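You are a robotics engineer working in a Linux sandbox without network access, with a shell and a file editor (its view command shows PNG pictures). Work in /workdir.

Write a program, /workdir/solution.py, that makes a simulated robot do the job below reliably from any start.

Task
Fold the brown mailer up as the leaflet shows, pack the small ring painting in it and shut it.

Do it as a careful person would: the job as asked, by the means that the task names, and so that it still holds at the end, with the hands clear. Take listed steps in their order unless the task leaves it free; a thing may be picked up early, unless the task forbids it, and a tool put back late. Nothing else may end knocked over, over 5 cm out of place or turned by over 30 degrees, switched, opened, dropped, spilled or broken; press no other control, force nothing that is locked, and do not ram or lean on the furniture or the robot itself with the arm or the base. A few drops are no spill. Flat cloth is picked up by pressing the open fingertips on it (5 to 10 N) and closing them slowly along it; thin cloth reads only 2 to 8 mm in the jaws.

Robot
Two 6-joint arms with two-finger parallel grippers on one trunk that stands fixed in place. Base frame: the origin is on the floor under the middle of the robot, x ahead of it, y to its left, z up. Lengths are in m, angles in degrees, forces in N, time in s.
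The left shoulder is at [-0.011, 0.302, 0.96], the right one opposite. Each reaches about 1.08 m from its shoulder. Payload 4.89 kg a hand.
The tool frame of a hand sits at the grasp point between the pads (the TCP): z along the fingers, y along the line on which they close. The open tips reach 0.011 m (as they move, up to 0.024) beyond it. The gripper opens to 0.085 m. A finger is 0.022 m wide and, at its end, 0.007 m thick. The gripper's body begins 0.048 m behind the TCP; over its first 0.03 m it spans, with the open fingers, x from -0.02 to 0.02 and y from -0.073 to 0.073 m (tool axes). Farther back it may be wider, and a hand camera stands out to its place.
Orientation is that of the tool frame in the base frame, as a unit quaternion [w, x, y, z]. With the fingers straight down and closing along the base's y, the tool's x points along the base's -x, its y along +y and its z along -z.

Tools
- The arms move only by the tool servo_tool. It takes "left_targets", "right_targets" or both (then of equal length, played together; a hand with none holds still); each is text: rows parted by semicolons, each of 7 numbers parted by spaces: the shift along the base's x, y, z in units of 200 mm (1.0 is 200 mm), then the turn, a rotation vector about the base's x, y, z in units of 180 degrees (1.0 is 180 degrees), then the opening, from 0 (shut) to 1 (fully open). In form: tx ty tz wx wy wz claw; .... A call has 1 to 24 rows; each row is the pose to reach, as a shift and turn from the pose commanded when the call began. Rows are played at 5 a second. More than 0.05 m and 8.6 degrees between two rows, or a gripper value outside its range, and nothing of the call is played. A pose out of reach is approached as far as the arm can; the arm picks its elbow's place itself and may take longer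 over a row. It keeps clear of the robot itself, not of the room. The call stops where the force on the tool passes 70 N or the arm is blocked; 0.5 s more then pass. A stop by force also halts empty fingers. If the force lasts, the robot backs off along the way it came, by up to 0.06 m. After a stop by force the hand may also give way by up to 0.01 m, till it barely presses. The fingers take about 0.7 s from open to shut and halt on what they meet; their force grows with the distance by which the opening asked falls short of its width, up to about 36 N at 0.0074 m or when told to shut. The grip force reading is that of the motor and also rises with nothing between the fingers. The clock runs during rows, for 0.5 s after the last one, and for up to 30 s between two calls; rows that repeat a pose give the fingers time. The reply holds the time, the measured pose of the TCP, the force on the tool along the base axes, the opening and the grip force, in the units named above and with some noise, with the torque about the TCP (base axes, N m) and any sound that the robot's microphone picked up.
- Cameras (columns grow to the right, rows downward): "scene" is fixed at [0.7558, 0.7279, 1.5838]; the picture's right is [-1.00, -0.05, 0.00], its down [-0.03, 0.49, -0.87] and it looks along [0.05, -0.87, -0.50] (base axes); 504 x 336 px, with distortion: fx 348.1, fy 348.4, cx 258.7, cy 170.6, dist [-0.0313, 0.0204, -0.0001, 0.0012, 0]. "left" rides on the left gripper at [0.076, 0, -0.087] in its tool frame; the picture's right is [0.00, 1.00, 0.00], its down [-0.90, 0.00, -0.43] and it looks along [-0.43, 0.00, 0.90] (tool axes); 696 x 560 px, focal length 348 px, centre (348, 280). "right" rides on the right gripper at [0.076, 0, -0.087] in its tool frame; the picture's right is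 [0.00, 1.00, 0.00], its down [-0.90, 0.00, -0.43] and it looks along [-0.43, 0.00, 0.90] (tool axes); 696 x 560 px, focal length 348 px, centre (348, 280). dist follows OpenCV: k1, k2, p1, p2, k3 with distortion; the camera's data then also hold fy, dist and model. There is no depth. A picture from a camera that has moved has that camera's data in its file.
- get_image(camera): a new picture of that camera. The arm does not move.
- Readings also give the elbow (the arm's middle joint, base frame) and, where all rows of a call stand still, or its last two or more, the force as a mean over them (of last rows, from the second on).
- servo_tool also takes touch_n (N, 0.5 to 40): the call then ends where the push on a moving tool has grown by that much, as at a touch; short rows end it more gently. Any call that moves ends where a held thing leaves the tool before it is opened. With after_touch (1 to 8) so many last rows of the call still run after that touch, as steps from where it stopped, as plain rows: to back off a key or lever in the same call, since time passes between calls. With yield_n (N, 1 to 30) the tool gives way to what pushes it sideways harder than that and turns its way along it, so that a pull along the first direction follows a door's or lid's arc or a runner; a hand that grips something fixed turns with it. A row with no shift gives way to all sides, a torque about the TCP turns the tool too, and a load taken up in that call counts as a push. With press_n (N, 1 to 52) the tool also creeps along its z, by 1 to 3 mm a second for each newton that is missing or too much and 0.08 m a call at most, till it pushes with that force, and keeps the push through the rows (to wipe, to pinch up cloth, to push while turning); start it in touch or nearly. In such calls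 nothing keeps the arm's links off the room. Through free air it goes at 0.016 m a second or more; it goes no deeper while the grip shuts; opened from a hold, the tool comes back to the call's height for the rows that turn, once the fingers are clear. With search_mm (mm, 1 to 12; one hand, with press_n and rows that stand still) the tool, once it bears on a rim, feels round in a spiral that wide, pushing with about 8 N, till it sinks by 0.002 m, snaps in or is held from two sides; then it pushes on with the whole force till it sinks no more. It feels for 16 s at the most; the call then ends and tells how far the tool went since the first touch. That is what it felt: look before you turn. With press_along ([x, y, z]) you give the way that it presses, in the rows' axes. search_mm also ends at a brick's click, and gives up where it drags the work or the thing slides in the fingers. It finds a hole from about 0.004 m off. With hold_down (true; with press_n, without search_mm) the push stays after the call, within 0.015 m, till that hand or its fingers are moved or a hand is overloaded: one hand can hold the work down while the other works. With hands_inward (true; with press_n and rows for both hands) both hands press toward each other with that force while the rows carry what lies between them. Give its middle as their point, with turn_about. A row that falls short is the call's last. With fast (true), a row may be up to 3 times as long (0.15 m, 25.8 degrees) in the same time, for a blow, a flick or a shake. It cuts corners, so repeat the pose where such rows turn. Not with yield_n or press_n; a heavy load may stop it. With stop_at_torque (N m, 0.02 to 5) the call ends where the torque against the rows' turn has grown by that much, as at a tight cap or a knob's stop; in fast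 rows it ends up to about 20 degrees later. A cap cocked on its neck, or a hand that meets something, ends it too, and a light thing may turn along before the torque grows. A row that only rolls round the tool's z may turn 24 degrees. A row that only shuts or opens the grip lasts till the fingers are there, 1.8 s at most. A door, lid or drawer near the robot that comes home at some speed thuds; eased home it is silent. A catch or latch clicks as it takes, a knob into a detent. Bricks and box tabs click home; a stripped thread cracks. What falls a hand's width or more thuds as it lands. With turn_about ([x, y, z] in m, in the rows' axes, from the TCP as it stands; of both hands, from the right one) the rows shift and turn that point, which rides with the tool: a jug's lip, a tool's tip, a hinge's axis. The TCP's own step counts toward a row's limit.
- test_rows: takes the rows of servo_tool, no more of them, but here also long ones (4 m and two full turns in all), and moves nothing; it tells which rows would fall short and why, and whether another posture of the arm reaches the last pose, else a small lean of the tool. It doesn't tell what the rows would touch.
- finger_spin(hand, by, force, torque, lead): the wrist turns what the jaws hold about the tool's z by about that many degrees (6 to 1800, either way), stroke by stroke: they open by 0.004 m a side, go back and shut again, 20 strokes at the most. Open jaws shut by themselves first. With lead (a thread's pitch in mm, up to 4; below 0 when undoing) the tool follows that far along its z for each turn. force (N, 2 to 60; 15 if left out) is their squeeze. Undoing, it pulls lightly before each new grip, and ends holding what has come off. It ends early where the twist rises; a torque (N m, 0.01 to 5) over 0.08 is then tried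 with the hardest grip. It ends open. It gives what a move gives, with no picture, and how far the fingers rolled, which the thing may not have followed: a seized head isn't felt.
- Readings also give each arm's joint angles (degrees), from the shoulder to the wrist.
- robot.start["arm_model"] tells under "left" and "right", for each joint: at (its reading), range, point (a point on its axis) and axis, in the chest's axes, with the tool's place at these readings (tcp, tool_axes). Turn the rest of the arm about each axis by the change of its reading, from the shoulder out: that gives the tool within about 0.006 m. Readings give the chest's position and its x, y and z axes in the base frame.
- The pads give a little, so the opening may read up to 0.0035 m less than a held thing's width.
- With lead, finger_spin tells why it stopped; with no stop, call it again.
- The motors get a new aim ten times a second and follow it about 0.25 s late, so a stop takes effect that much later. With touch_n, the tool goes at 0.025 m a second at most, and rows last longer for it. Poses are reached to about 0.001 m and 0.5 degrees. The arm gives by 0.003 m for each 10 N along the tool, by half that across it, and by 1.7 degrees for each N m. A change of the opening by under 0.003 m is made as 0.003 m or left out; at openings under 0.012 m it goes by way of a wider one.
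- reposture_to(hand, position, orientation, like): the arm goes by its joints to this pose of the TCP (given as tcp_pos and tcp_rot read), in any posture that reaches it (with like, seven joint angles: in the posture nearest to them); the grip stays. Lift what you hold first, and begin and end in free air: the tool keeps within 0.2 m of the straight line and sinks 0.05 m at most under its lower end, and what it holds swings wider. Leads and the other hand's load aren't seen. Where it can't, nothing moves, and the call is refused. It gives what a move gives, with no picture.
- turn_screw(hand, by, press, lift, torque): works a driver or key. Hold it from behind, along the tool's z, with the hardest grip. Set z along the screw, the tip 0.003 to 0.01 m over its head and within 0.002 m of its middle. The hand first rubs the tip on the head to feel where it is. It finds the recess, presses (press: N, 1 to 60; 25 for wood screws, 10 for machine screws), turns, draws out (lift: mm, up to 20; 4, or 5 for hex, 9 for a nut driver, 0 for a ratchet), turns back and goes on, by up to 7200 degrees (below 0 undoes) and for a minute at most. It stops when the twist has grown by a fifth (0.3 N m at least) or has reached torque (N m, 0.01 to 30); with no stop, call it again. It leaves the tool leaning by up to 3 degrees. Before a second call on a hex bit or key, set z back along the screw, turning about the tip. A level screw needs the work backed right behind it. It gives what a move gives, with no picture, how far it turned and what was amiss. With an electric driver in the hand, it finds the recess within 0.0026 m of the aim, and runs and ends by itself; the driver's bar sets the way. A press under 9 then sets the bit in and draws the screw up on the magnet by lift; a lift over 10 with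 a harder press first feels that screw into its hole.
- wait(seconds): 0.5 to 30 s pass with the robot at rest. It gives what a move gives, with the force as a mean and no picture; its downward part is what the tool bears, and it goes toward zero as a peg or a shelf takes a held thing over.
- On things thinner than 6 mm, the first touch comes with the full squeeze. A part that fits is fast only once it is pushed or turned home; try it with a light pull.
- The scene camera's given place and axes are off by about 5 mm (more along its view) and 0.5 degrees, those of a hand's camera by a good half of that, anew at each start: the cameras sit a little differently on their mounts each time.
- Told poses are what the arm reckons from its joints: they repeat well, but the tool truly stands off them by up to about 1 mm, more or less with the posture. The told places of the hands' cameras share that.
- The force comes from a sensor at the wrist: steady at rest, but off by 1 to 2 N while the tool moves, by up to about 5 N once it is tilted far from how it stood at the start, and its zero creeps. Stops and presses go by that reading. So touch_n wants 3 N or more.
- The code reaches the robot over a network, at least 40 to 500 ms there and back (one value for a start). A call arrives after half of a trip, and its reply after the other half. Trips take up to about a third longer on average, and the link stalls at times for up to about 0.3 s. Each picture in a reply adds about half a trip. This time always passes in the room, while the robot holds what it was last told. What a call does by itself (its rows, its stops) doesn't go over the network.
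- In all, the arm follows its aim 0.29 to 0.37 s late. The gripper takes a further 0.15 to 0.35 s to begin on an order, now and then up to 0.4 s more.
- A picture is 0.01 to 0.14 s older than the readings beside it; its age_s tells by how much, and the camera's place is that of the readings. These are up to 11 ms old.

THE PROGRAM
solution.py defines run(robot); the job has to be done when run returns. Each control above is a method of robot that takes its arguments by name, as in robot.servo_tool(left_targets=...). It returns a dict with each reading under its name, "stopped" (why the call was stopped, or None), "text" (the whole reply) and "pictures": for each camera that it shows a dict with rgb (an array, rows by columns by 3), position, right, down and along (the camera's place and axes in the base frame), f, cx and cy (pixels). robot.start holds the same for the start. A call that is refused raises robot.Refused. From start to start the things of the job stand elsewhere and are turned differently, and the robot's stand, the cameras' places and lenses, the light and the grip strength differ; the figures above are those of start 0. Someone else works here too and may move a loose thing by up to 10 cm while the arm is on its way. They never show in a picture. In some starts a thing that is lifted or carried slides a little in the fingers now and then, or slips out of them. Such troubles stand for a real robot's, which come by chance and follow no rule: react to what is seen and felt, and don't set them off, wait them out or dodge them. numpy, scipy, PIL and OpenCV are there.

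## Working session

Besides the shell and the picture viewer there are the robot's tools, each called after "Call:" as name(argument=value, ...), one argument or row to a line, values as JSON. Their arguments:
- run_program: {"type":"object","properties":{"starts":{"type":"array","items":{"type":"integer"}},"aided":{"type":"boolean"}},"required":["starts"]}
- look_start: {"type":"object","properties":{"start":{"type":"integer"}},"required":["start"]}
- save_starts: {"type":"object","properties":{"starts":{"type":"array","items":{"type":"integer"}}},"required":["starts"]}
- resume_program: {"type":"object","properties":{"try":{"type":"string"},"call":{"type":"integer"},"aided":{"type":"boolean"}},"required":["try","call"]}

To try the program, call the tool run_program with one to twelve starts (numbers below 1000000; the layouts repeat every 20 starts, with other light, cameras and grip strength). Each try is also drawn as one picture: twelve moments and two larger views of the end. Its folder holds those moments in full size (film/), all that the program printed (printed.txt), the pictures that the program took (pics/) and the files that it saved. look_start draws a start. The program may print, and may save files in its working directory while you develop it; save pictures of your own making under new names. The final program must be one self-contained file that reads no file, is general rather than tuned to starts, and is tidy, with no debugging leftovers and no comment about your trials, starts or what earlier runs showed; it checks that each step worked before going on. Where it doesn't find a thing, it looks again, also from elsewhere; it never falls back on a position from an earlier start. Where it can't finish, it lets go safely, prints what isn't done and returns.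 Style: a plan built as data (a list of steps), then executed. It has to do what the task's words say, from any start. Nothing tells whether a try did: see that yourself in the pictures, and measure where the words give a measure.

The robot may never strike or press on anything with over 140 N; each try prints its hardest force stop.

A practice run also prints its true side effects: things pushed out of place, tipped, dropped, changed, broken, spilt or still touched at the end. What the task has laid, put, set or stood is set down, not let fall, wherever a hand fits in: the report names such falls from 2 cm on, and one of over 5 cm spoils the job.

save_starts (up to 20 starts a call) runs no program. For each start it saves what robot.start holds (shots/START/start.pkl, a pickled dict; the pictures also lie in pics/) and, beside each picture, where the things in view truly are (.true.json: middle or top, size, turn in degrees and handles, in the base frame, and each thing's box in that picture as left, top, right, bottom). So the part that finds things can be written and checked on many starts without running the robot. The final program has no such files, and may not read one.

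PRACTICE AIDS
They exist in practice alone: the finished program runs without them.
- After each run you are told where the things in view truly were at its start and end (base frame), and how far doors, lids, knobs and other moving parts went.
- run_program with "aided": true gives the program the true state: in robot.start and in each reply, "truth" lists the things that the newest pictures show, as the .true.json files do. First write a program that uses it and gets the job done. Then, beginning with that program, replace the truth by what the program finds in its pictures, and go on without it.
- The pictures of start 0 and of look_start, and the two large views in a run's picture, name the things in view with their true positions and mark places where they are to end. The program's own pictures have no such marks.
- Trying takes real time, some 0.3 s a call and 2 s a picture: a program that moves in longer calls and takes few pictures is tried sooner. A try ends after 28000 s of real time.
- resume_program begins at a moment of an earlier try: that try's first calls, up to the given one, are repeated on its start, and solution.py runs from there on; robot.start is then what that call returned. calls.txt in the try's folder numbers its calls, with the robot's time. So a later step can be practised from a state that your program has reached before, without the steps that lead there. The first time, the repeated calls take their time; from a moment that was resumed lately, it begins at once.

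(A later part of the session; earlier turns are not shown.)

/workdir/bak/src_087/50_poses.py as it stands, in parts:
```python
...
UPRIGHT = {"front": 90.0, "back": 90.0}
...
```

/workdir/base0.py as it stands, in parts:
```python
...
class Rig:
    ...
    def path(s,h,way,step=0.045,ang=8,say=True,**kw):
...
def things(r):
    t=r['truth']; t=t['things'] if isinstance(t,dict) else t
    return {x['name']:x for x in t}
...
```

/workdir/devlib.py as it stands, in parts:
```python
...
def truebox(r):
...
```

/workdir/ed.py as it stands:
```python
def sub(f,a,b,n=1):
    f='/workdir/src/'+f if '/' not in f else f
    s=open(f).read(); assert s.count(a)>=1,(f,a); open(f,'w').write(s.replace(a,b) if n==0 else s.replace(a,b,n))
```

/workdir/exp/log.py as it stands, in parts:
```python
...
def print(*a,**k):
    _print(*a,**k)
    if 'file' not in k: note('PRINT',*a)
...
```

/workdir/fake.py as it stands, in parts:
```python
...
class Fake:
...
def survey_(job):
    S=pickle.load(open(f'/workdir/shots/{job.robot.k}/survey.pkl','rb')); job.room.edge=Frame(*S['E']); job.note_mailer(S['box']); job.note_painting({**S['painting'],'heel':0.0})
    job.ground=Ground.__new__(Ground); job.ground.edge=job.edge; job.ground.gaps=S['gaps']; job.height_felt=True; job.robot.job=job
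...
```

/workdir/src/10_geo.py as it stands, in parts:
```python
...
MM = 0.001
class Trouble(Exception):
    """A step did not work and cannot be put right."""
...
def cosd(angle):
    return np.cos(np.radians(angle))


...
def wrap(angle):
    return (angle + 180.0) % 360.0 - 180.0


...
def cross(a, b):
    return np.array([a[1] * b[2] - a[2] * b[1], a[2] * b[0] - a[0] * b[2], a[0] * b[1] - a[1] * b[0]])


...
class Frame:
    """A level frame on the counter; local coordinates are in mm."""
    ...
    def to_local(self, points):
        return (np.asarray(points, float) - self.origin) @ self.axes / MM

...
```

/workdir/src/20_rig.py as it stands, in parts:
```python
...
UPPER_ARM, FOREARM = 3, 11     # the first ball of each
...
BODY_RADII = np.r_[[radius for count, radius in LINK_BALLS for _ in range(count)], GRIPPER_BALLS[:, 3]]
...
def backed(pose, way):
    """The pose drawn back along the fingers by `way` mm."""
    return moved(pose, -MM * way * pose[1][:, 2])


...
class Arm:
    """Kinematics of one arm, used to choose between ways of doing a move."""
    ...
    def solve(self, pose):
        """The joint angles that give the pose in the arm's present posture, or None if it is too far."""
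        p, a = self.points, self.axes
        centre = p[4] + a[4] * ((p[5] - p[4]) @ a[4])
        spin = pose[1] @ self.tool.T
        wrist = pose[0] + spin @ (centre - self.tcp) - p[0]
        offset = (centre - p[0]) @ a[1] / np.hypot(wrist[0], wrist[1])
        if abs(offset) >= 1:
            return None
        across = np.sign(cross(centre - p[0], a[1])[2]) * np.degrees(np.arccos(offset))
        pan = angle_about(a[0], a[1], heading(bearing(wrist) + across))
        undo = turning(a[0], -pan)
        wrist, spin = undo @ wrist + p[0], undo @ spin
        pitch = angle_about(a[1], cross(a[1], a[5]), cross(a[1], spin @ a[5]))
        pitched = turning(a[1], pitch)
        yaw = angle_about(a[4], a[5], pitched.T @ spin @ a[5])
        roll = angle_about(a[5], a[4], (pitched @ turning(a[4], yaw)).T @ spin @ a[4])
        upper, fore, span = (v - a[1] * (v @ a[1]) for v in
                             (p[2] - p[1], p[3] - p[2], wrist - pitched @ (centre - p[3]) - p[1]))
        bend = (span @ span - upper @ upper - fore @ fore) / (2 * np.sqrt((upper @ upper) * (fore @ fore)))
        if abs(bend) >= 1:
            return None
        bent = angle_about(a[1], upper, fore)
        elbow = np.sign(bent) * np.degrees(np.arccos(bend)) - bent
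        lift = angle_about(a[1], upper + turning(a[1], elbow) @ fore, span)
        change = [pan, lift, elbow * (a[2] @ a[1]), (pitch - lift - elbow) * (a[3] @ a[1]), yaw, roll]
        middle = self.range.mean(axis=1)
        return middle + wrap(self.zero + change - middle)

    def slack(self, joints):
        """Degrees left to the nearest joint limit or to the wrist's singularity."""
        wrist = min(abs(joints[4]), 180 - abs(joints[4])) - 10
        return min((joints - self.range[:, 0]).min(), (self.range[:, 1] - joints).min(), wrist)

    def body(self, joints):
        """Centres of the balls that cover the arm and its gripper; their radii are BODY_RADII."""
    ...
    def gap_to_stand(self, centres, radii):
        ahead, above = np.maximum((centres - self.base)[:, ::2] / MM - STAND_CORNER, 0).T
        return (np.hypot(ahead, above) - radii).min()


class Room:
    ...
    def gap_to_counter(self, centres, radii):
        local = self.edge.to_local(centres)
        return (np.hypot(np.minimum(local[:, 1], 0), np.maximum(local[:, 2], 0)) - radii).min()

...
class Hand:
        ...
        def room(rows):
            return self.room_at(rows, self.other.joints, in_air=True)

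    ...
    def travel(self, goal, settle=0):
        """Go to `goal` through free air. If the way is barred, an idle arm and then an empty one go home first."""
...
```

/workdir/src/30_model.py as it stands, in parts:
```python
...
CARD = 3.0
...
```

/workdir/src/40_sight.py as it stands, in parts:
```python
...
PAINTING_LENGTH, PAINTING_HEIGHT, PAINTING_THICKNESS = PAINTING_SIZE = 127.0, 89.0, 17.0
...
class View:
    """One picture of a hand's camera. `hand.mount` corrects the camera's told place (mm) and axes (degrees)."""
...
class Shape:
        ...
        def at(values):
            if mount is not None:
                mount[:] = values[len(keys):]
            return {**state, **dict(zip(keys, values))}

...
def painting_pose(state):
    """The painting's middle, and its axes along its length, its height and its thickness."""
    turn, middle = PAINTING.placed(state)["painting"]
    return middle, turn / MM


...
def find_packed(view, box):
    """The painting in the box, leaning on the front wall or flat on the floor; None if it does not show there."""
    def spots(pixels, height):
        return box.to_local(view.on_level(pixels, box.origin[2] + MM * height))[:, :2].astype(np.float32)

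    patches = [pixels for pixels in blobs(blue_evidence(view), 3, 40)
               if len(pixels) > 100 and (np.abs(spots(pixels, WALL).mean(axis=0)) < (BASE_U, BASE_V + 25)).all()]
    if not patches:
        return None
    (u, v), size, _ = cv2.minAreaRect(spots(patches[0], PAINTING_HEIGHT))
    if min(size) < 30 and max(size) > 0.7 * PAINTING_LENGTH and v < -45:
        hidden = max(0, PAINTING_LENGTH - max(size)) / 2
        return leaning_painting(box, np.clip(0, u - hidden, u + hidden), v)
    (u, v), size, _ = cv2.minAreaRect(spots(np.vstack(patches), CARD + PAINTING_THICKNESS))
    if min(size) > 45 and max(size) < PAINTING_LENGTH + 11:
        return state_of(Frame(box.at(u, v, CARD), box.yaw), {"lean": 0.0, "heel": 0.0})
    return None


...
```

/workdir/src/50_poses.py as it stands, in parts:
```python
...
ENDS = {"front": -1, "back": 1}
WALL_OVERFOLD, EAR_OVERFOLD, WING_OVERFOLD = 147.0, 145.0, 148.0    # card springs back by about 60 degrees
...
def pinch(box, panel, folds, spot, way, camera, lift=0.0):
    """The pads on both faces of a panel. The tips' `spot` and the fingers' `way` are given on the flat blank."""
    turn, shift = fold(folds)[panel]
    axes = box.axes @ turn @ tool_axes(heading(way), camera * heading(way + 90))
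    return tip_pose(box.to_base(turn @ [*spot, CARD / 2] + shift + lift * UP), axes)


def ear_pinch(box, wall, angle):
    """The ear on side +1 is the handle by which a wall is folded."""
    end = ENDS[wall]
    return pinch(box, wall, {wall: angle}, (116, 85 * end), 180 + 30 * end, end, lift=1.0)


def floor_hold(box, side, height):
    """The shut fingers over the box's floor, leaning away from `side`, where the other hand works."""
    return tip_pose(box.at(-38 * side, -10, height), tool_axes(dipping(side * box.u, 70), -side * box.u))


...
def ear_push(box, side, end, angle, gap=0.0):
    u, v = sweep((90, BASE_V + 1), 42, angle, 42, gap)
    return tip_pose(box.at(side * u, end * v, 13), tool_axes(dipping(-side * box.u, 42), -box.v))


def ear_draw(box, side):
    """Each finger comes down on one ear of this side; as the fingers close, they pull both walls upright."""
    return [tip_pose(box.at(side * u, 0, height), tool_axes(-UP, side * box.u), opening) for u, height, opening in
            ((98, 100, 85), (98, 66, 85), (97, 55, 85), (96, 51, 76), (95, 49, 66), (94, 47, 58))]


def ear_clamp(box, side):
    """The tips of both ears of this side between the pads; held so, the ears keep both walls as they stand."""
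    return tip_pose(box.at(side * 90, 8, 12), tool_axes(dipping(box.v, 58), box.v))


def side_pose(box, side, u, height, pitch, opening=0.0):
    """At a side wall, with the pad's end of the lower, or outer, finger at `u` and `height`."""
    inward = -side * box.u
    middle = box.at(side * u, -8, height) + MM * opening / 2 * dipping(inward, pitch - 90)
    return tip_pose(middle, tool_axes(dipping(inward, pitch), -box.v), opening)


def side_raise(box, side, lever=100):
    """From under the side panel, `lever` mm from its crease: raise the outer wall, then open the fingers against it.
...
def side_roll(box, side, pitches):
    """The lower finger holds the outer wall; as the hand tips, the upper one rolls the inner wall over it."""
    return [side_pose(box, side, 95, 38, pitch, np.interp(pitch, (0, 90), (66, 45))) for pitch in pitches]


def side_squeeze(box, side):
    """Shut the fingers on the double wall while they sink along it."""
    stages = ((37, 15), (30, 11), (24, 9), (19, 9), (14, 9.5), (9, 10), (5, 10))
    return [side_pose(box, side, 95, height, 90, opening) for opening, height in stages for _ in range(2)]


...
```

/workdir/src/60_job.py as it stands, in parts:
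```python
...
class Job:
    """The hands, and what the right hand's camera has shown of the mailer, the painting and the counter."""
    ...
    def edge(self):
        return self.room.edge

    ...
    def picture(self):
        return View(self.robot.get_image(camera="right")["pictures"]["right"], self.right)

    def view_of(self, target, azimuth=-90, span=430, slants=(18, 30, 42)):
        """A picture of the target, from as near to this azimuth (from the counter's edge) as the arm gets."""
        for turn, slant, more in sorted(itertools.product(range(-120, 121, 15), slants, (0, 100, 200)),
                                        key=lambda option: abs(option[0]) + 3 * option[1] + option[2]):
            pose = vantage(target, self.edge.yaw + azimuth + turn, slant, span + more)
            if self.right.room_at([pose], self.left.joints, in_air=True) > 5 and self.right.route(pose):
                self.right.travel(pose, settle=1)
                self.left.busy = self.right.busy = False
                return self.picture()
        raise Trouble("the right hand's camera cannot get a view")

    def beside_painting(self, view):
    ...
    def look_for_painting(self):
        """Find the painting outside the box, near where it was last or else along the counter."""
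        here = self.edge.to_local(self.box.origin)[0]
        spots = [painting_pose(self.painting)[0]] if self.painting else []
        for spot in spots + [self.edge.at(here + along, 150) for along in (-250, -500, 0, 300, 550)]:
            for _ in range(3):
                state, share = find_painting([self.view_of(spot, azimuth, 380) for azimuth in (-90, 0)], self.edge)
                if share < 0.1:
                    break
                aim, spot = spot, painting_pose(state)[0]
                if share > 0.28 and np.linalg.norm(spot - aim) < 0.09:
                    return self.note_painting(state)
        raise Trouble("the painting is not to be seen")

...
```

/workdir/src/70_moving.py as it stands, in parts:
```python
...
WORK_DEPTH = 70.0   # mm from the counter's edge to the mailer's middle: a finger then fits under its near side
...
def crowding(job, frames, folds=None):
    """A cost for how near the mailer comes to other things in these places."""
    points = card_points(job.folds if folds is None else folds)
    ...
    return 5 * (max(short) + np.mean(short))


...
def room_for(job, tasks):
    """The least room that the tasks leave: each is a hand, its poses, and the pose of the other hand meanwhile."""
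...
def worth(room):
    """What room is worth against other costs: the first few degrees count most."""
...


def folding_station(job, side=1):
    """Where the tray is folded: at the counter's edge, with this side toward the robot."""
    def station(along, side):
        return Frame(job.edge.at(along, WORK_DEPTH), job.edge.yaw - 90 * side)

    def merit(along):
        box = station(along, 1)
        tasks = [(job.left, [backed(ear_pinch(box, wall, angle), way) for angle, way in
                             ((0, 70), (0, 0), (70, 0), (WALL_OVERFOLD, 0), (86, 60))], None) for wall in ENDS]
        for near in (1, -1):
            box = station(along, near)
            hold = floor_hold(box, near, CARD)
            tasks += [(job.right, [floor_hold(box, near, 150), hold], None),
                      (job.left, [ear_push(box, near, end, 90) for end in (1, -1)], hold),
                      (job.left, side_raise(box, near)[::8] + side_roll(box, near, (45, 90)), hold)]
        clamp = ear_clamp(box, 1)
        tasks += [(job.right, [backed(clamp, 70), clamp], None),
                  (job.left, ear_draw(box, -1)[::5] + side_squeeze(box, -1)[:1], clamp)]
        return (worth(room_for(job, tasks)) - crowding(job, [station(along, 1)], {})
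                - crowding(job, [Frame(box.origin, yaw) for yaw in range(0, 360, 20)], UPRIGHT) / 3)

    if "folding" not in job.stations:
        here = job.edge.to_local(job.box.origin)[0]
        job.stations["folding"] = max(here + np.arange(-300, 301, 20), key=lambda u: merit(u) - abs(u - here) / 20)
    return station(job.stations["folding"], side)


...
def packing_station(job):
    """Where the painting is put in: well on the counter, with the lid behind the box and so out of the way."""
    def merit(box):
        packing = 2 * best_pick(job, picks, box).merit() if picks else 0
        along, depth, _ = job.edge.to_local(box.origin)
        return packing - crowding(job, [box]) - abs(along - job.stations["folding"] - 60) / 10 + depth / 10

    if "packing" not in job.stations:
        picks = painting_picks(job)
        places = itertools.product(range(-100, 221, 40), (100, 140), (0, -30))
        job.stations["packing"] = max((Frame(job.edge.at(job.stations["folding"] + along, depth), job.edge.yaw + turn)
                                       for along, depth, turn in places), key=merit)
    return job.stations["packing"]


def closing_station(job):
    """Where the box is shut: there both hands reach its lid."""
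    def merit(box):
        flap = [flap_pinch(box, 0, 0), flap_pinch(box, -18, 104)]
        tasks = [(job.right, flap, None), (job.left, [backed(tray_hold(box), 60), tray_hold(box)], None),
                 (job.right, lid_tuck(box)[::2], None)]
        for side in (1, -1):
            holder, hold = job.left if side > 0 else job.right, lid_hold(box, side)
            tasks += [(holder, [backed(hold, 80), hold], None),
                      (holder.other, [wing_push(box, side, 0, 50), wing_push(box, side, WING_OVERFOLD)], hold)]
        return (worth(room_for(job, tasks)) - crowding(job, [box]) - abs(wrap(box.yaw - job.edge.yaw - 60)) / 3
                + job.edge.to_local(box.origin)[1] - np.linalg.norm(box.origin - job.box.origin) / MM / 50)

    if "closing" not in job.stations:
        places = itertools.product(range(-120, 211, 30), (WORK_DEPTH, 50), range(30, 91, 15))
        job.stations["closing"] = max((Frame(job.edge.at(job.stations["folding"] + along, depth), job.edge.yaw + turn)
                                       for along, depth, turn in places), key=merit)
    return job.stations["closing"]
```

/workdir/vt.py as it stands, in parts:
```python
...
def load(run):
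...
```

View /workdir/v/p.png

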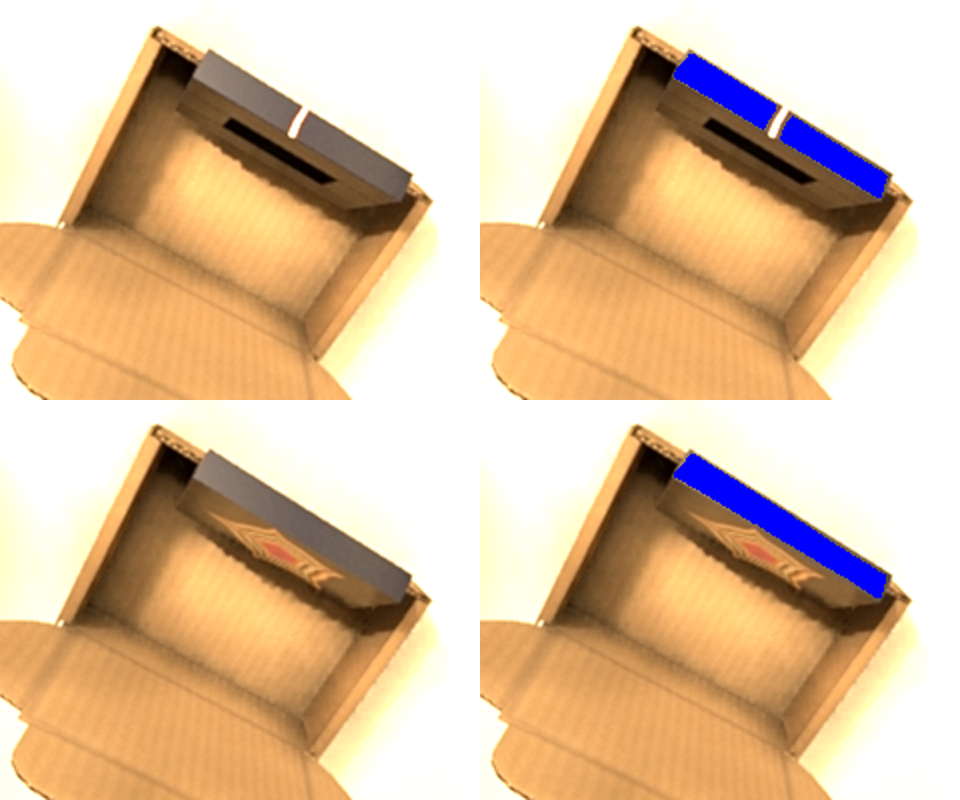

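```bash
cd /workdir && cat > /tmp/e.py <<'EOF'
import sys; sys.path.insert(0,'/workdir')
from ed import sub
sub('src/40_sight.py',"""    (u, v), size, _ = cv2.minAreaRect(spots(patches[0], PAINTING_HEIGHT))
""","""    tops = [spots(pixels, PAINTING_HEIGHT) for pixels in patches]
    (u, v), size, _ = cv2.minAreaRect(np.vstack([top for top in tops if abs(top[:, 1].mean() - tops[0][:, 1].mean()) < 8]))
""".replace("np.vstack([top for top in tops if abs(top[:, 1].mean() - tops[0][:, 1].mean()) < 8]))\n","np.vstack(in_line))\n").replace("    (u, v), size","    in_line = [top for top in tops if abs(top[:, 1].mean() - tops[0][:, 1].mean()) < 8]\n    (u, v), size"))
sub('src/60_job.py',"""                self.right.travel(pose, settle=1)
                self.left.busy = self.right.busy = False
                return self.picture()
        raise Trouble("the right hand's camera cannot get a view")
""","""                self.right.travel(pose, settle=1)
                break
        self.left.busy = self.right.busy = False
        return self.picture()
""")
sub('src/60_job.py',"(-250, -500, 0, 300, 550)","(-250, 0, -450, 300, 550)")
EOF
python3 /tmp/e.py; sed -n '/^def find_packed/,/^def agreement/p' src/40_sight.py | sed -n 8,16p; cat > q2.py <<'EOF'
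from vt import *
import glob
bad=0;n=0
for run in sorted(x.split('/')[1] for x in glob.glob('runs/09[0-8]_*')):
    if not glob.glob(f'runs/{run}/step*.pkl'): continue
    for e in load(run):
        if e['tag']=='look' and e['step'][0] in (8,9) and e['truth']:
            T=things(e); p=T.get('small ring painting')
            if not p: continue
            b=truebox(e); loc=b.to_local(p['centre']); inside=np.abs(loc[:2]).max()<70
            st=find_packed(View(e['pic'],e['H']),b); n+=1
            ok=(st is None and not inside) or (st is not None and inside and np.abs(b.to_local(painting_pose(st)[0])-loc).max()<6)
            if not ok: print(run,e['n'],loc.round(),p['tilt'],st and b.to_local(painting_pose(st)[0]).round())
print(n)
EOF
./py q2.py
```

```text
    if not patches:
        return None
    tops = [spots(pixels, PAINTING_HEIGHT) for pixels in patches]
    in_line = [top for top in tops if abs(top[:, 1].mean() - tops[0][:, 1].mean()) < 8]
    (u, v), size, _ = cv2.minAreaRect(np.vstack(in_line))
    if min(size) < 30 and max(size) > 0.7 * PAINTING_LENGTH and v < -45:
        hidden = max(0, PAINTING_LENGTH - max(size)) / 2
        return leaning_painting(box, np.clip(0, u - hidden, u + hidden), v)
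    (u, v), size, _ = cv2.minAreaRect(spots(np.vstack(patches), CARD + PAINTING_THICKNESS))
83
```

```bash
cd /workdir && ls shots/9/pics shots/9; sed -n 1,118p src/50_poses.py
```

```text
shots/9:
pics
start.pkl
survey.pkl

shots/9/pics:
000_left.json
000_left.png
000_left.true.json
000_right.json
000_right.png
000_right.true.json
000_scene.json
000_scene.png
000_scene.true.json


# ---------------------------------------------------------------- poses of the hands

ENDS = {"front": -1, "back": 1}
WALL_OVERFOLD, EAR_OVERFOLD, WING_OVERFOLD = 147.0, 145.0, 148.0    # card springs back by about 60 degrees


def dipping(way, pitch):
    """The unit vector that points `pitch` degrees below the level direction `way`."""
    return way * cosd(pitch) - UP * sind(pitch)


def vantage(target, azimuth, slant, span):
    """The camera `span` mm from the target, which it sees above the open fingers."""
    inward = -heading(azimuth)
    axes = tool_axes(dipping(inward, 108 - slant), -inward)
    return target - MM * span * dipping(inward, 90 - slant) - axes @ CAMERA_PLACE, axes, FULL_OPEN


def pinch(box, panel, folds, spot, way, camera, lift=0.0):
    """The pads on both faces of a panel. The tips' `spot` and the fingers' `way` are given on the flat blank."""
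    turn, shift = fold(folds)[panel]
    axes = box.axes @ turn @ tool_axes(heading(way), camera * heading(way + 90))
    return tip_pose(box.to_base(turn @ [*spot, CARD / 2] + shift + lift * UP), axes)


def ear_pinch(box, wall, angle):
    """The ear on side +1 is the handle by which a wall is folded."""
    end = ENDS[wall]
    return pinch(box, wall, {wall: angle}, (116, 85 * end), 180 + 30 * end, end, lift=1.0)


def floor_hold(box, side, height):
    """The shut fingers over the box's floor, leaning away from `side`, where the other hand works."""
    return tip_pose(box.at(-38 * side, -10, height), tool_axes(dipping(side * box.u, 70), -side * box.u))


def sweep(hinge, radius, angle, pitch, gap):
    """Where the shut fingertips, dipping by `pitch`, push an upright tab that has turned in by `angle`."""
    along, normal = np.array([cosd(angle), -sind(angle)]), np.array([sind(angle), cosd(angle)])
    stand_off = CARD / 2 + gap + PAD_HALF_WIDTH * abs(normal[1]) + TIP_THICKNESS * sind(pitch) * normal[0]
    return hinge + radius * along + stand_off * normal


def ear_push(box, side, end, angle, gap=0.0):
    u, v = sweep((90, BASE_V + 1), 42, angle, 42, gap)
    return tip_pose(box.at(side * u, end * v, 13), tool_axes(dipping(-side * box.u, 42), -box.v))


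def ear_draw(box, side):
    """Each finger comes down on one ear of this side; as the fingers close, they pull both walls upright."""
    return [tip_pose(box.at(side * u, 0, height), tool_axes(-UP, side * box.u), opening) for u, height, opening in
            ((98, 100, 85), (98, 66, 85), (97, 55, 85), (96, 51, 76), (95, 49, 66), (94, 47, 58))]


def ear_clamp(box, side):
    """The tips of both ears of this side between the pads; held so, the ears keep both walls as they stand."""
    return tip_pose(box.at(side * 90, 8, 12), tool_axes(dipping(box.v, 58), box.v))


def side_pose(box, side, u, height, pitch, opening=0.0):
    """At a side wall, with the pad's end of the lower, or outer, finger at `u` and `height`."""
    inward = -side * box.u
    middle = box.at(side * u, -8, height) + MM * opening / 2 * dipping(inward, pitch - 90)
    return tip_pose(middle, tool_axes(dipping(inward, pitch), -box.v), opening)


def side_raise(box, side, lever=100):
    """From under the side panel, `lever` mm from its crease: raise the outer wall, then open the fingers against it.

    The fingers slide toward the crease all the while, so that they do not lift the box. They open
    slowly, or the lower one would ride over the wall's upper edge.
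    """
    poses = [side_pose(box, side, u, -20, 0) for u in (230, BASE_U + lever)]
    for angle in range(0, 91, 9):
        radius, under = np.interp(angle, (0, 90), (lever, 45)), CARD / 2 + TIP_THICKNESS * cosd(angle)
        poses.append(side_pose(box, side, BASE_U + radius * cosd(angle) + under * sind(angle),
                               CARD / 2 + radius * sind(angle) - under * cosd(angle), 0))
    return poses + [side_pose(box, side, 95, 45 - opening / 10, -6, opening)
                    for opening in range(12, 67, 9) for _ in range(2)]


def side_roll(box, side, pitches):
    """The lower finger holds the outer wall; as the hand tips, the upper one rolls the inner wall over it."""
    return [side_pose(box, side, 95, 38, pitch, np.interp(pitch, (0, 90), (66, 45))) for pitch in pitches]


def side_squeeze(box, side):
    """Shut the fingers on the double wall while they sink along it."""
    stages = ((37, 15), (30, 11), (24, 9), (19, 9), (14, 9.5), (9, 10), (5, 10))
    return [side_pose(box, side, 95, height, 90, opening) for opening, height in stages for _ in range(2)]


def painting_grip(middle, along, up, tilt, opening=0.0):
    """The pads on the painting's faces near its top; the hand leans by `tilt` toward the end that `along` points to."""
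    axes = tool_axes(-up * cosd(tilt) - along * sind(tilt), up * sind(tilt) - along * cosd(tilt))
    return opened(tip_pose(middle + MM * (min(38, tilt) * along + 27 * up), axes, PAINTING_THICKNESS), opening)


def leaning_grip(box, side, v, angle, lift, tilt, opening=0.0):
    """That grip when the painting's lower edge is `lift` mm over the floor at `v` and it leans to the front."""
    up, face = dipping(-box.v, -angle), dipping(box.v, angle - 90)
    middle = box.at(0, v, CARD + lift) + MM * (PAINTING_HEIGHT * up + PAINTING_THICKNESS * face) / 2
    return painting_grip(middle, side * box.u, up, tilt, opening)


def standing_poses(box, side, tilt):
    """The painting comes upright over the box and is let down against the front wall."""
    return ([painting_grip(box.at(0, -35, 120), side * box.u, UP, tilt)]
            + [leaning_grip(box, side, *PAINTING_LEAN, lift, tilt) for lift in (25, -4)])


def laying_poses(box, side):
    """The right hand takes the leaning painting from above and draws its foot to the back wall."""
    return [leaning_grip(box, side, v, angle, lift, 0)
            for v, angle, lift in ((*PAINTING_LEAN, 0), (-38, 72, 4), (0, 60, 4), (44, 45, 4), (44, 45, -4))]
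```

View /workdir/shots/9/pics/000_scene.png

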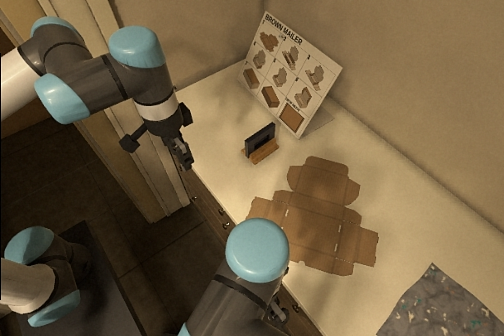

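```bash
cd /workdir && grep -n "^def \|^class " lib.py; sed -n '/^def explain/,/^def /p' lib.py | head -24; cat > n9.py <<'EOF'
from fake import *
r=Fake(9); r.k=9; r.notes=[]; job=Job(r); survey_(job); E=job.edge
if __name__=='__main__':
    print('edge',E.origin.round(3),E.yaw,'L',E.to_local(job.left.arm.base).round(),'R',E.to_local(job.right.arm.base).round())
    print('box',E.to_local(job.box.origin).round(),wrap(job.box.yaw-E.yaw),'painting',E.to_local(painting_pose(job.painting)[0]).round(),wrap(job.painting['yaw']-E.yaw))
    print(job.left.arm.range.T, job.left.joints, job.right.joints, job.left.home[0], job.right.home[0])
    g=job.ground.gaps
    for v in range(50,-1,-4): print(''.join('#' if g[u,v]<0 else '.' for u in range(40,190,2)))
EOF
./py n9.py
```

```text
3:class Still:
5:def hands(k):
7:def overlay(view,rgb,shape,state,evidence=None):
13:def sheet(path,ims,cols,sc=1):
17:def logged(run,k):
edge [0.571 0.424 0.911] -89.61637574555883 L [  -0. -511.   49.] R [ 840. -517.   49.]
box [427. 171.   0.] 33.327690877855275 painting [ 81. 241.  56.] 93.20951924000434
[[-170.  -95.    2.  -66. -170. -175.]
 [ 170.  112.  164.  273.  170.  175.]] [ 3.5 -4.4 79.3 74.9 90.   3.4] [24.   1.7 82.8 84.6 90.  24. ] [0.497  0.2592 1.2435] [ 0.4652 -0.0926  1.18  ]
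.............#######.......................................................
#......######.######.......................................................
..............######.......................................................
..............###...................................##..##########.........
..............#####.................................##############.........
.........##..########...............................##############.........
..............########..............................######.#######.........
................######..............................##.###########.........
..................##...................................###..######.........
.....................................................###....#####..........
...........................................................................
...........................................................................
...........................................................................
```

```bash
cd /workdir && cat > s9.py <<'EOF'
from n9 import *
def st(along,side,skew,depth=70): return Frame(E.at(along,depth),E.yaw-90*side+skew)
def G(box,g,near):
    if g in ENDS: return [(job.left, [backed(ear_pinch(box, g, angle), way) for angle, way in ((0, 70), (0, 0), (35,0),(70, 0), (110,0),(WALL_OVERFOLD, 0), (86, 60))], None)]
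    hold = floor_hold(box, near, CARD)
    if g=='hold': return [(job.right, [floor_hold(box, near, 150), hold], None)]
    if g=='ears': return [(job.left, [ear_push(box, near, end, a) for end in (1, -1) for a in (0,90,145)], hold)]
    if g=='raise': return [(job.left, side_raise(box, near)[::4], hold)]
    if g=='roll': return [(job.left, side_roll(box, near, (20,45,70, 90)), hold)]
    clamp = ear_clamp(box, -near)
    if g=='clamp': return [(job.right, [backed(clamp, 70), clamp], None)]
    if g=='draw': return [(job.left, ear_draw(box, near)[::5] + side_squeeze(box, near)[:1]+ side_raise(box, near)[::8] + side_roll(box, near, (45, 90)), clamp)]
if __name__=='__main__':
  skews=range(-60,61,15)
  for g,near in (('front',1),('back',1),('hold',1),('hold',-1),('ears',1),('ears',-1),('raise',1),('raise',-1),('roll',1),('roll',-1),('clamp',-1),('draw',-1)):
    print(g,near,' | '.join('%d: '%u+' '.join('%3.0f'%max(-99,room_for(job,G(st(u,near,s),g,near))) for s in skews) for u in (300,400,500,600)))
EOF
./py s9.py
```

```text
front 1 300: -24 -24 -99 -99 -99 -99 -20 -14  -9 | 400: -24 -24  -6 -99 -99 -99 -20 -14 -99 | 500: -24 -24   1 -99  -9 -10 -19 -99 -99 | 600: -99 -24   1   0   6 -10 -99 -99 -99
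back 1 300: -99 -99 -20 -10  -9  -3   1 -99 -99 | 400: -99 -14 -20 -10 -99   2 -99 -99 -99 | 500:  -7 -14 -19  -9  -8 -99 -99 -99 -99 | 600:  -7 -14 -19  -9 -99 -99 -99 -99 -99
hold 1 300:  15  15 -99 -99 -99 -99 -99 -99 -99 | 400:  15  15  15   8 -99 -99 -99 -99 -99 | 500:  15  15  15  15  10  -1   3  15  15 | 600:  15  15  15  15   4  -2  10  15  15
hold -1 300:  15  15  -1 -99 -99 -99 -99 -99 -99 | 400:  15  15  15  15 -99 -99 -99 -99 -99 | 500:  15  15  15  15   9  -3   5  15  15 | 600:  15  15  15  14   2  -0  11  15  15
ears 1 300:   7  10  15  15  15  15  15  10   7 | 400:   7  10  15  15  15  -6 -28 -35 -40 | 500:   7  10  15  15  15  -6  -2 -20 -99 | 600:   7  10  15  15   1  -5 -16 -99 -99
ears -1 300:   7  10  15  15  15  15  15  -5   7 | 400:   7  10  15  15  15  -1 -27 -99 -46 | 500:   7  10  15  15  15  -4  -4 -23 -99 | 600:   7  10  15  15   2  -6 -17 -99 -99
raise 1 300: -99 -99 -99 -99 -99 -22 -99  -7   1 | 400:  -9 -99 -99 -99 -25 -21 -99 -18 -99 | 500:  -6 -99 -99 -20 -25 -21 -99 -99 -99 | 600:  -6  -5   2 -20 -25 -21 -99 -99 -99
raise -1 300: -99 -99 -99 -99 -25 -20 -99  -7  -6 | 400:  -9 -99 -99 -99 -25 -19 -99 -17 -99 | 500:  -5 -99 -99 -22 -25 -19 -99 -99 -99 | 600:   0  -5   2 -22 -25 -19 -99 -99 -99
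roll 1 300:   5   5   5   5  15  15  15  10  14 | 400:   5   5   5   5   4   2 -20 -28 -46 | 500:   5   5   5   5   3   1  -7 -25 -99 | 600:   5   5   5   4   2   1 -11 -99 -99
roll -1 300:   5   5   5   5  15  15  15  -4 -99 | 400:   5   5   5   5   4   2 -21 -99 -99 | 500:   5   5   5   5   3   1  -8 -99 -99 | 600:   5   5   5   4   2   1 -10 -99 -99
clamp -1 300:  -1  14  15  15  15  15  15 -99 -99 | 400:   6  15  15  15  15  15  15  15 -99 | 500:  15  15  15  15  15  15  15  15  15 | 600:  15  15  15  15  15  15  15  15  15
draw -1 300: -99 -99 -99 -99 -99 -20 -99 -99 -99 | 400: -99 -99 -99 -99 -99 -19 -99 -99 -99 | 500: -99 -99 -99 -99 -25 -19 -99 -99 -99 | 600: -99 -99 -99 -99 -25 -19 -99 -99 -99
```

```bash
cd /workdir && cat > s9b.py <<'EOF'
from s9 import *
import inspect,textwrap,lib
src=textwrap.dedent(inspect.getsource(Arm.solve)).replace("cross(a[1], spin @ a[5]))","cross(a[1], spin @ a[5])) + getattr(self,'flip',0)")
exec(src,lib.__dict__); Arm.solve=lib.solve
if __name__=='__main__':
  job.left.arm.flip=180
  skews=range(-45,46,15)
  for g,near in (('front',1),('back',1),('ears',1),('ears',-1),('raise',1),('raise',-1),('roll',1),('roll',-1),('draw',-1)):
    print(g,near,' | '.join('%d: '%u+' '.join('%3.0f'%max(-99,room_for(job,G(st(u,near,s),g,near))) for s in skews) for u in (300,350,400,450,500)))
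  b=st(400,1,-15)
  for g in ('front','back','raise','roll','ears'):
    for h,ps,o in G(b,g,1): print(g,[None if h.arm.solve(p) is None else h.arm.solve(p).round().astype(int).tolist() for p in ps][::2])
EOF
./py s9b.py
```

```text
front 1 300: -99 -99 -99 -99   6 -99 -99 | 350: -99 -99 -99 -99   6 -99 -99 | 400: -99 -99 -99 -99  -4 -99 -99 | 450: -99 -99 -99 -99 -99 -99 -99 | 500: -99 -99 -99 -99 -99 -99 -99
back 1 300:   6 -99 -99 -99 -99 -99 -99 | 350:  -1 -99 -99 -99 -99 -99 -99 | 400: -99 -99 -99 -99 -99 -99 -99 | 450: -99 -99 -99 -99 -99 -99 -99 | 500: -99 -99 -99 -99 -99 -99 -99
ears 1 300:  10  15  15  15  15   6 -99 | 350:  10  15  15 -33  15  -4 -99 | 400:  10  15  15 -35 -43 -99 -99 | 450:  10  15   7 -27 -29 -99 -99 | 500:  10  15   1 -18 -99 -99 -99
ears -1 300:  10  15  15  15  15   6 -99 | 350:  10  15  15 -26 -52  -4 -99 | 400:  10  15  15 -28 -39 -99 -99 | 450:  10  15  14 -21 -24 -99 -99 | 500:  10  15   7 -14 -99 -99 -99
raise 1 300: -99  -3   4  15   6 -99  -7 | 350:  -1   1  12  15   3 -99  -4 | 400:  11   7  15  15 -11 -99  -2 | 450:  13  14  15  15 -15 -99 -99 | 500:  13  15  15  15 -23 -99 -99
raise -1 300: -99  -4   6  15   6 -99  -7 | 350:  -0   2  14  15 -13 -99  -5 | 400:  11   8  15  15 -11 -99  -2 | 450:  14  15  15  15 -16 -99 -99 | 500:  15  15  15  15 -25 -99 -99
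roll 1 300: -99 -99 -99 -99 -99 -99 -99 | 350: -99 -99 -99 -99 -99 -99 -99 | 400: -99 -99 -99 -99 -99 -99 -99 | 450: -99 -99 -99 -99 -99 -99 -99 | 500: -99 -99 -99 -99 -99 -99 -99
roll -1 300: -99 -99 -99 -99 -99 -99 -99 | 350: -99 -99 -99 -99 -99 -99  -2 | 400: -99 -99 -99 -99 -99 -99 -99 | 450: -99 -99 -99 -99 -99 -99 -99 | 500: -99 -99 -99 -99 -99 -99 -99
draw -1 300: -99 -99 -99 -99 -99 -99 -99 | 350: -99 -99 -99 -99 -99 -99 -55 | 400: -99 -99 -99 -99 -99 -99 -99 | 450: -99 -99 -99 -99 -99 -99 -99 | 500: -99 -99 -99 -99 -99 -99 -99
front [[-20, 10, 148, 68, -25, -90], [-2, 8, 128, 25, -50, -136], [30, 13, 112, 4, -113, 171], [20, -1, 121, 0, -93, -174]]
back [[63, 38, 98, 46, -168, 90], [53, 35, 89, 0, -149, 152], [33, 14, 111, 7, -96, -154], [45, 14, 105, -5, -118, -167]]
raise [[40, 18, 144, 72, -115, 90], [33, 11, 132, 53, -108, 90], [31, 18, 129, 63, -106, 88], [31, 16, 128, 60, -106, 88]]
roll [[30, 12, 111, 13, -104, 95], [25, 35, 65, -60, -94, 100]]
ears [[40, 22, 95, -18, -109, 108], [32, 25, 91, -17, -103, 102], [27, 18, 101, -14, -99, 98]]
```

```bash
cd /workdir && cat > s9c.py <<'EOF'
from s9 import *
def parts(h,p,other=None):
    j=h.arm.solve(p)
    if j is None: return 'none'
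    c=h.arm.body(j); s='%s sl%.0f st%.0f co%.0f'%(j.round().astype(int).tolist(),h.arm.slack(j),h.arm.gap_to_stand(c[FOREARM:],BODY_RADII[FOREARM:]),job.room.gap_to_counter(c[UPPER_ARM:],BODY_RADII[UPPER_ARM:]))
    if other is not None: s+=' ar%.0f'%(distance.cdist(c,h.other.arm.body(h.other.arm.solve(other)))/MM-BODY_RADII[:,None]-BODY_RADII).min()
    return s
def ear_pinch2(box,wall,angle,dip,way=30):
    end=ENDS[wall]
    return pinch(box,(wall+' ear',1),{wall:angle,(wall+' ear',1):dip},(116,85*end),180+way*end,end,lift=1.0)
if __name__=='__main__':
  b=st(450,1,-15)
  for w in ENDS:
    for a,k in ((0,70),(0,0),(35,0),(70,0),(110,0),(147,0),(86,60)): print(w,a,k,parts(job.left,backed(ear_pinch2(b,w,a,0),k)),'|',parts(job.left,backed(ear_pinch2(b,w,a,15),k)))
  for p in side_raise(b,1)[::3]+side_roll(b,1,(10,20,45,70,90)): print(b.to_local(p[0]).round(),parts(job.left,p,floor_hold(b,1,CARD)))
EOF
./py s9c.py; sed -n '/^def fold(/,/^def /p' src/30_model.py; grep -n "STAND_CORNER" -r *.py exp/*.py | head
```

```text
front 0 70 [-8, 58, 140, -72, 37, 90] sl-6 st92 co107 | [-7, 39, 149, 257, 39, 81] sl15 st103 co113
front 0 0 [3, 55, 131, 276, 48, 90] sl-3 st158 co58 | [3, 42, 137, 252, 49, 86] sl21 st152 co65
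front 35 0 [8, 37, 139, 246, 59, 48] sl25 st146 co54 | [14, 25, 139, 224, 73, 55] sl25 st173 co70
front 70 0 [21, 25, 137, 224, 85, 20] sl27 st165 co72 | [30, 22, 132, 210, 105, 33] sl32 st181 co89
front 110 0 [36, 28, 128, 214, 119, -6] sl36 st153 co99 | [43, 34, 121, 210, 137, 7] sl33 st133 co90
front 147 0 [45, 42, 118, 222, 144, -38] sl26 st96 co95 | [49, 54, 106, 237, 156, -43] sl14 st77 co84
front 86 60 [29, 15, 141, 215, 100, 11] sl23 st170 co142 | [40, 18, 132, 202, 122, 27] sl32 st179 co157
back 0 70 [65, 64, 85, 238, 170, -90] sl-0 st-19 co191 | [64, 44, 103, 183, 164, -44] sl6 st80 co193
back 0 0 [58, 64, 85, 238, 164, -90] sl6 st48 co123 | [58, 49, 99, 199, 160, -60] sl10 st70 co127
back 35 0 [56, 45, 104, 202, 152, -25] sl18 st87 co127 | [53, 35, 110, 191, 137, -28] sl33 st146 co130
back 70 0 [50, 33, 115, 201, 130, 4] sl40 st144 co125 | [43, 27, 121, 203, 111, -8] sl43 st172 co113
back 110 0 [38, 30, 126, 217, 101, 29] sl38 st151 co100 | [30, 32, 130, 229, 81, 17] sl34 st148 co78
back 147 0 [28, 39, 130, 243, 78, 57] sl30 st124 co86 | [22, 50, 126, 261, 64, 52] sl12 st133 co68
back 86 60 [50, 23, 125, 202, 122, 16] sl39 st167 co175 | [39, 19, 132, 209, 100, 2] sl32 st175 co154
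[254.  -8. -20.] [47, 59, 130, 279, 123, -90] sl-6 st-40 co209 ar155
[212.  -8.   8.] [43, 54, 128, 272, 119, -90] sl1 st2 co169 ar177
[185.  -8.  42.] [41, 48, 127, 265, 117, -90] sl8 st40 co142 ar199
[150.  -8.  54.] [39, 47, 124, 260, 114, -90] sl13 st76 co109 ar207
[119.  -8.  46.] [37, 49, 120, 258, 112, -90] sl15 st100 co79 ar197
[120.  -8.  51.] [37, 52, 117, 265, 112, -92] sl8 st103 co75 ar191
[120.  -8.  54.] [37, 51, 117, 265, 112, -92] sl8 st104 co75 ar193
[119.  -8.  62.] [37, 50, 117, 264, 112, -92] sl9 st107 co74 ar196
[118.  -8.  66.] [37, 50, 117, 264, 112, -92] sl9 st109 co74 ar198
[107.  -8.  73.] [36, 38, 123, 240, 111, -86] sl33 st135 co82 ar175
[102.  -8.  73.] [36, 30, 124, 223, 110, -83] sl40 st169 co87 ar160
[90. -8. 72.] [33, 18, 117, 179, 103, -77] sl47 st280 co97 ar117
[79. -8. 66.] [30, 18, 101, 139, 95, -76] sl63 st390 co103 ar75
[72. -8. 60.] [28, 25, 84, 109, 90, -77] sl80 st416 co98 ar44
def fold(angles):
    """name -> (rotation, shift) that takes flat coordinates (z from the underside) to folded ones."""
    placed = {"base": (np.eye(3), np.zeros(3))}
    for name, (parent, point, axis, _) in PANELS.items():
        if parent is not None:
            turn, shift = placed[parent]
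            pivot, own = np.array([*point, CARD / 2]), turning([*axis, 0], angles.get(name, 0.0))
            placed[name] = turn @ own, turn @ (pivot - own @ pivot) + shift
    return placed


def cover(outline, step):
solution.py:111:STAND_CORNER = (96.0, -153.0)   # mm ahead of and above an arm's foot: what the robot keeps free round its stand
solution.py:234:        ahead, above = np.maximum((centres - self.base)[:, ::2] / MM - STAND_CORNER, 0).T
```

```bash
cd /workdir && cp -r src bak/src_099 && cat > /tmp/e.py <<'EOF'
import sys; sys.path.insert(0,'/workdir')
from ed import sub
P='src/50_poses.py'
sub(P,"""# card springs back by about 60 degrees
""","""# card springs back by about 60 degrees
DIP = 14.0      # degrees by which fingers at the counter's height point down, to keep the wrist above the stand
""")
sub(P,"""    end = ENDS[wall]
    return pinch(box, wall, {wall: angle}, (116, 85 * end), 180 + 30 * end, end, lift=1.0)
""","""    end, ear = ENDS[wall], (f"{wall} ear", 1)
    return pinch(box, ear, {wall: angle, ear: DIP}, (116, 85 * end), 180 + 30 * end, end, lift=1.0)
""")
sub(P,"side_pose(box, side, u, -20, 0) for u","side_pose(box, side, u, -20, DIP) for u")
sub(P,"""under * cosd(angle), 0))""","""under * cosd(angle), max(0, DIP - angle / 3)))""")
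M='src/70_moving.py'
sub(M,'''    def station(along, side):
        return Frame(job.edge.at(along, WORK_DEPTH), job.edge.yaw - 90 * side)

    def merit(along):
        box = station(along, 1)
        tasks = [(job.left, [backed(ear_pinch(box, wall, angle), way) for angle, way in
                             ((0, 70), (0, 0), (70, 0), (WALL_OVERFOLD, 0), (86, 60))], None) for wall in ENDS]
        for near in (1, -1):
            box = station(along, near)
''','''    def turned(box, side):
        return Frame(box.origin, box.yaw + 90 - 90 * side)

    def merit(place):
        tasks = [(job.left, [backed(ear_pinch(place, wall, angle), way) for angle, way in
                             ((0, 70), (0, 0), (70, 0), (WALL_OVERFOLD, 0), (86, 60))], None) for wall in ENDS]
        for near in (1, -1):
            box = turned(place, near)
''')
sub(M,'''        return (worth(room_for(job, tasks)) - crowding(job, [station(along, 1)], {})
                - crowding(job, [Frame(box.origin, yaw) for yaw in range(0, 360, 20)], UPRIGHT) / 3)

    if "folding" not in job.stations:
        here = job.edge.to_local(job.box.origin)[0]
        job.stations["folding"] = max(here + np.arange(-300, 301, 20), key=lambda u: merit(u) - abs(u - here) / 20)
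    return station(job.stations["folding"], side)
''','''        return (worth(room_for(job, tasks)) - crowding(job, [place], {})
                - crowding(job, [Frame(place.origin, yaw) for yaw in range(0, 360, 20)], UPRIGHT) / 3
                - 10 * abs(wrap(place.yaw + 90 - job.edge.yaw)) - abs(job.box.to_local(place.origin) @ job.edge.u) * 0)

    if "folding" not in job.stations:
        job.stations["folding"] = max(places(job, range(-300, 301, 20), [WORK_DEPTH], (-90, -100, -80)), key=merit)
    return turned(job.stations["folding"], side)
'''.replace("- abs(job.box.to_local(place.origin) @ job.edge.u) * 0","- way_to(job, place) / 20"))
sub(M,'''def folding_station(job, side=1):''','''def places(job, shifts, depths, turns):
    """Places for the mailer: shifted along the counter from where it is, at a depth from the edge, and turned."""
    here = job.edge.to_local(job.box.origin)[0]
    return [Frame(job.edge.at(here + shift, depth), job.edge.yaw + turn)
            for shift, depth, turn in itertools.product(shifts, depths, turns)]


def way_to(job, place):
    return abs((place.origin - job.box.origin) @ job.edge.u) / MM


def folding_station(job, side=1):''')
sub(M,'''        along, depth, _ = job.edge.to_local(box.origin)
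        return packing - crowding(job, [box]) - abs(along - job.stations["folding"] - 60) / 10 + depth / 10
''','''        return packing - crowding(job, [box]) - way_to(job, box) / 20 + job.edge.to_local(box.origin)[1] / 10
''')
sub(M,'''        places = itertools.product(range(-100, 221, 40), (100, 140), (0, -30))
        job.stations["packing"] = max((Frame(job.edge.at(job.stations["folding"] + along, depth), job.edge.yaw + turn)
                                       for along, depth, turn in places), key=merit)
''','''        job.stations["packing"] = max(places(job, range(-180, 221, 40), (100, 140), (0, -30)), key=merit)
''')
sub(M,'''                + job.edge.to_local(box.origin)[1] - np.linalg.norm(box.origin - job.box.origin) / MM / 50)
''','''                + job.edge.to_local(box.origin)[1] - way_to(job, box) / 50)
''')
sub(M,'''        places = itertools.product(range(-120, 211, 30), (WORK_DEPTH, 50), range(30, 91, 15))
        job.stations["closing"] = max((Frame(job.edge.at(job.stations["folding"] + along, depth), job.edge.yaw + turn)
                                       for along, depth, turn in places), key=merit)
''','''        job.stations["closing"] = max(places(job, range(-180, 211, 30), (WORK_DEPTH, 50), range(30, 91, 15)), key=merit)
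''')
EOF
python3 /tmp/e.py; WHY=1 ./py fake.py 9 0; grep -n "def explain" -A16 *.py | head -30
```

```text
  0 [164. -75. 332.] [ 3. -4. 79. 75. 90.  3.] slack 77 self 227 (26, 25) counter 378 stand 543 air 77
  1 [ 525. -146.    2.] [ 63.  59.  55.  25. 158. -90.] slack 12 self 113 (19, 2) counter 132 stand 158 air 12
  0 [ 515. -109.  269.] [24.  2. 83. 85. 90. 24.] slack 80 self 227 (25, 26) counter 325 stand 503 air 80
9 t=20 calls 10 pics 2 cpu 7  | FAIL 2 fold the front wall up: the left arm finds no way to where it is needed
0 t=587 calls 248 pics 40 cpu 11 (-51,70,-90)g93 (-51,69,90)g67 (-51,69,-90)g143 (-31,140,0)g97 Pr70/56 room 8 (88,70,60)g166 | 2:THING 3; 3:THING 3; 7:THING -12; 8:THING 5; 12:arms 18 slack 21 counter 38; cam [-220.  127.  335.]
devlib.py:33:def explain(h,poses):
devlib.py-34-    other=h.other.arm.body(h.other.joints)
devlib.py-35-    for i,p in enumerate(poses):
devlib.py-36-        j=h.arm.solve(p)
devlib.py-37-        if j is None: print('  no IK at',i,h.room.edge.to_local(p[0]).round(0)); continue
devlib.py-38-        b=h.arm.body(j); g=distance.cdist(b,other)/MM-BODY_RADII[:,None]-BODY_RADII
devlib.py-39-        print(' ',i,h.room.edge.to_local(p[0]).round(0),j.round(0),'slack %.0f self %.0f %s counter %.0f stand %.0f air %.0f'%(h.arm.slack(j),g.min(),tuple(int(x) for x in np.unravel_index(g.argmin(),g.shape)),h.room.gap_to_counter(b[3:],BODY_RADII[3:]),h.arm.gap_to_stand(b[11:],BODY_RADII[11:]),h.room_at([p],None,True)))
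--
solution.py:1927:def explain(h,poses):
solution.py-1928-    other=h.other.arm.body(h.other.joints)
solution.py-1929-    for i,p in enumerate(poses):
solution.py-1930-        j=h.arm.solve(p)
solution.py-1931-        if j is None: print('  no IK at',i,h.room.edge.to_local(p[0]).round(0)); continue
solution.py-1932-        b=h.arm.body(j); g=distance.cdist(b,other)/MM-BODY_RADII[:,None]-BODY_RADII
solution.py-1933-        print(' ',i,h.room.edge.to_local(p[0]).round(0),j.round(0),'slack %.0f self %.0f %s counter %.0f stand %.0f air %.0f'%(h.arm.slack(j),g.min(),tuple(int(x) for x in np.unravel_index(g.argmin(),g.shape)),h.room.gap_to_counter(b[3:],BODY_RADII[3:]),h.arm.gap_to_stand(b[11:],BODY_RADII[11:]),h.room_at([p],None,True)))
solution.py-1934-
solution.py-1935-# ---- development: logging
solution.py-1936-ONLY[:]=[]
solution.py-1937-NAMES={'front':'front wall','back':'back wall','lid':'lid','flap':'tuck flap'}
solution.py-1938-for _s,_n in ((1,'right'),(-1,'left')):
solution.py-1939-    for _a,_b in (('front ear','front ear'),('back ear','back ear'),('outer','outer wall'),('top','wall top'),('inner','inner wall'),('wing','lid wing')): NAMES[_a,_s]=_n+' '+_b
solution.py-1940-def truefolds(r):
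solution.py-1941-    T=things(r); return {k:T['brown mailer '+n]['now'] for k,n in NAMES.items() if 'brown mailer '+n in T}
solution.py-1942-DEV=dict(step='',n=0,truth=None,calls=0)
solution.py-1943-def note(*a):
```

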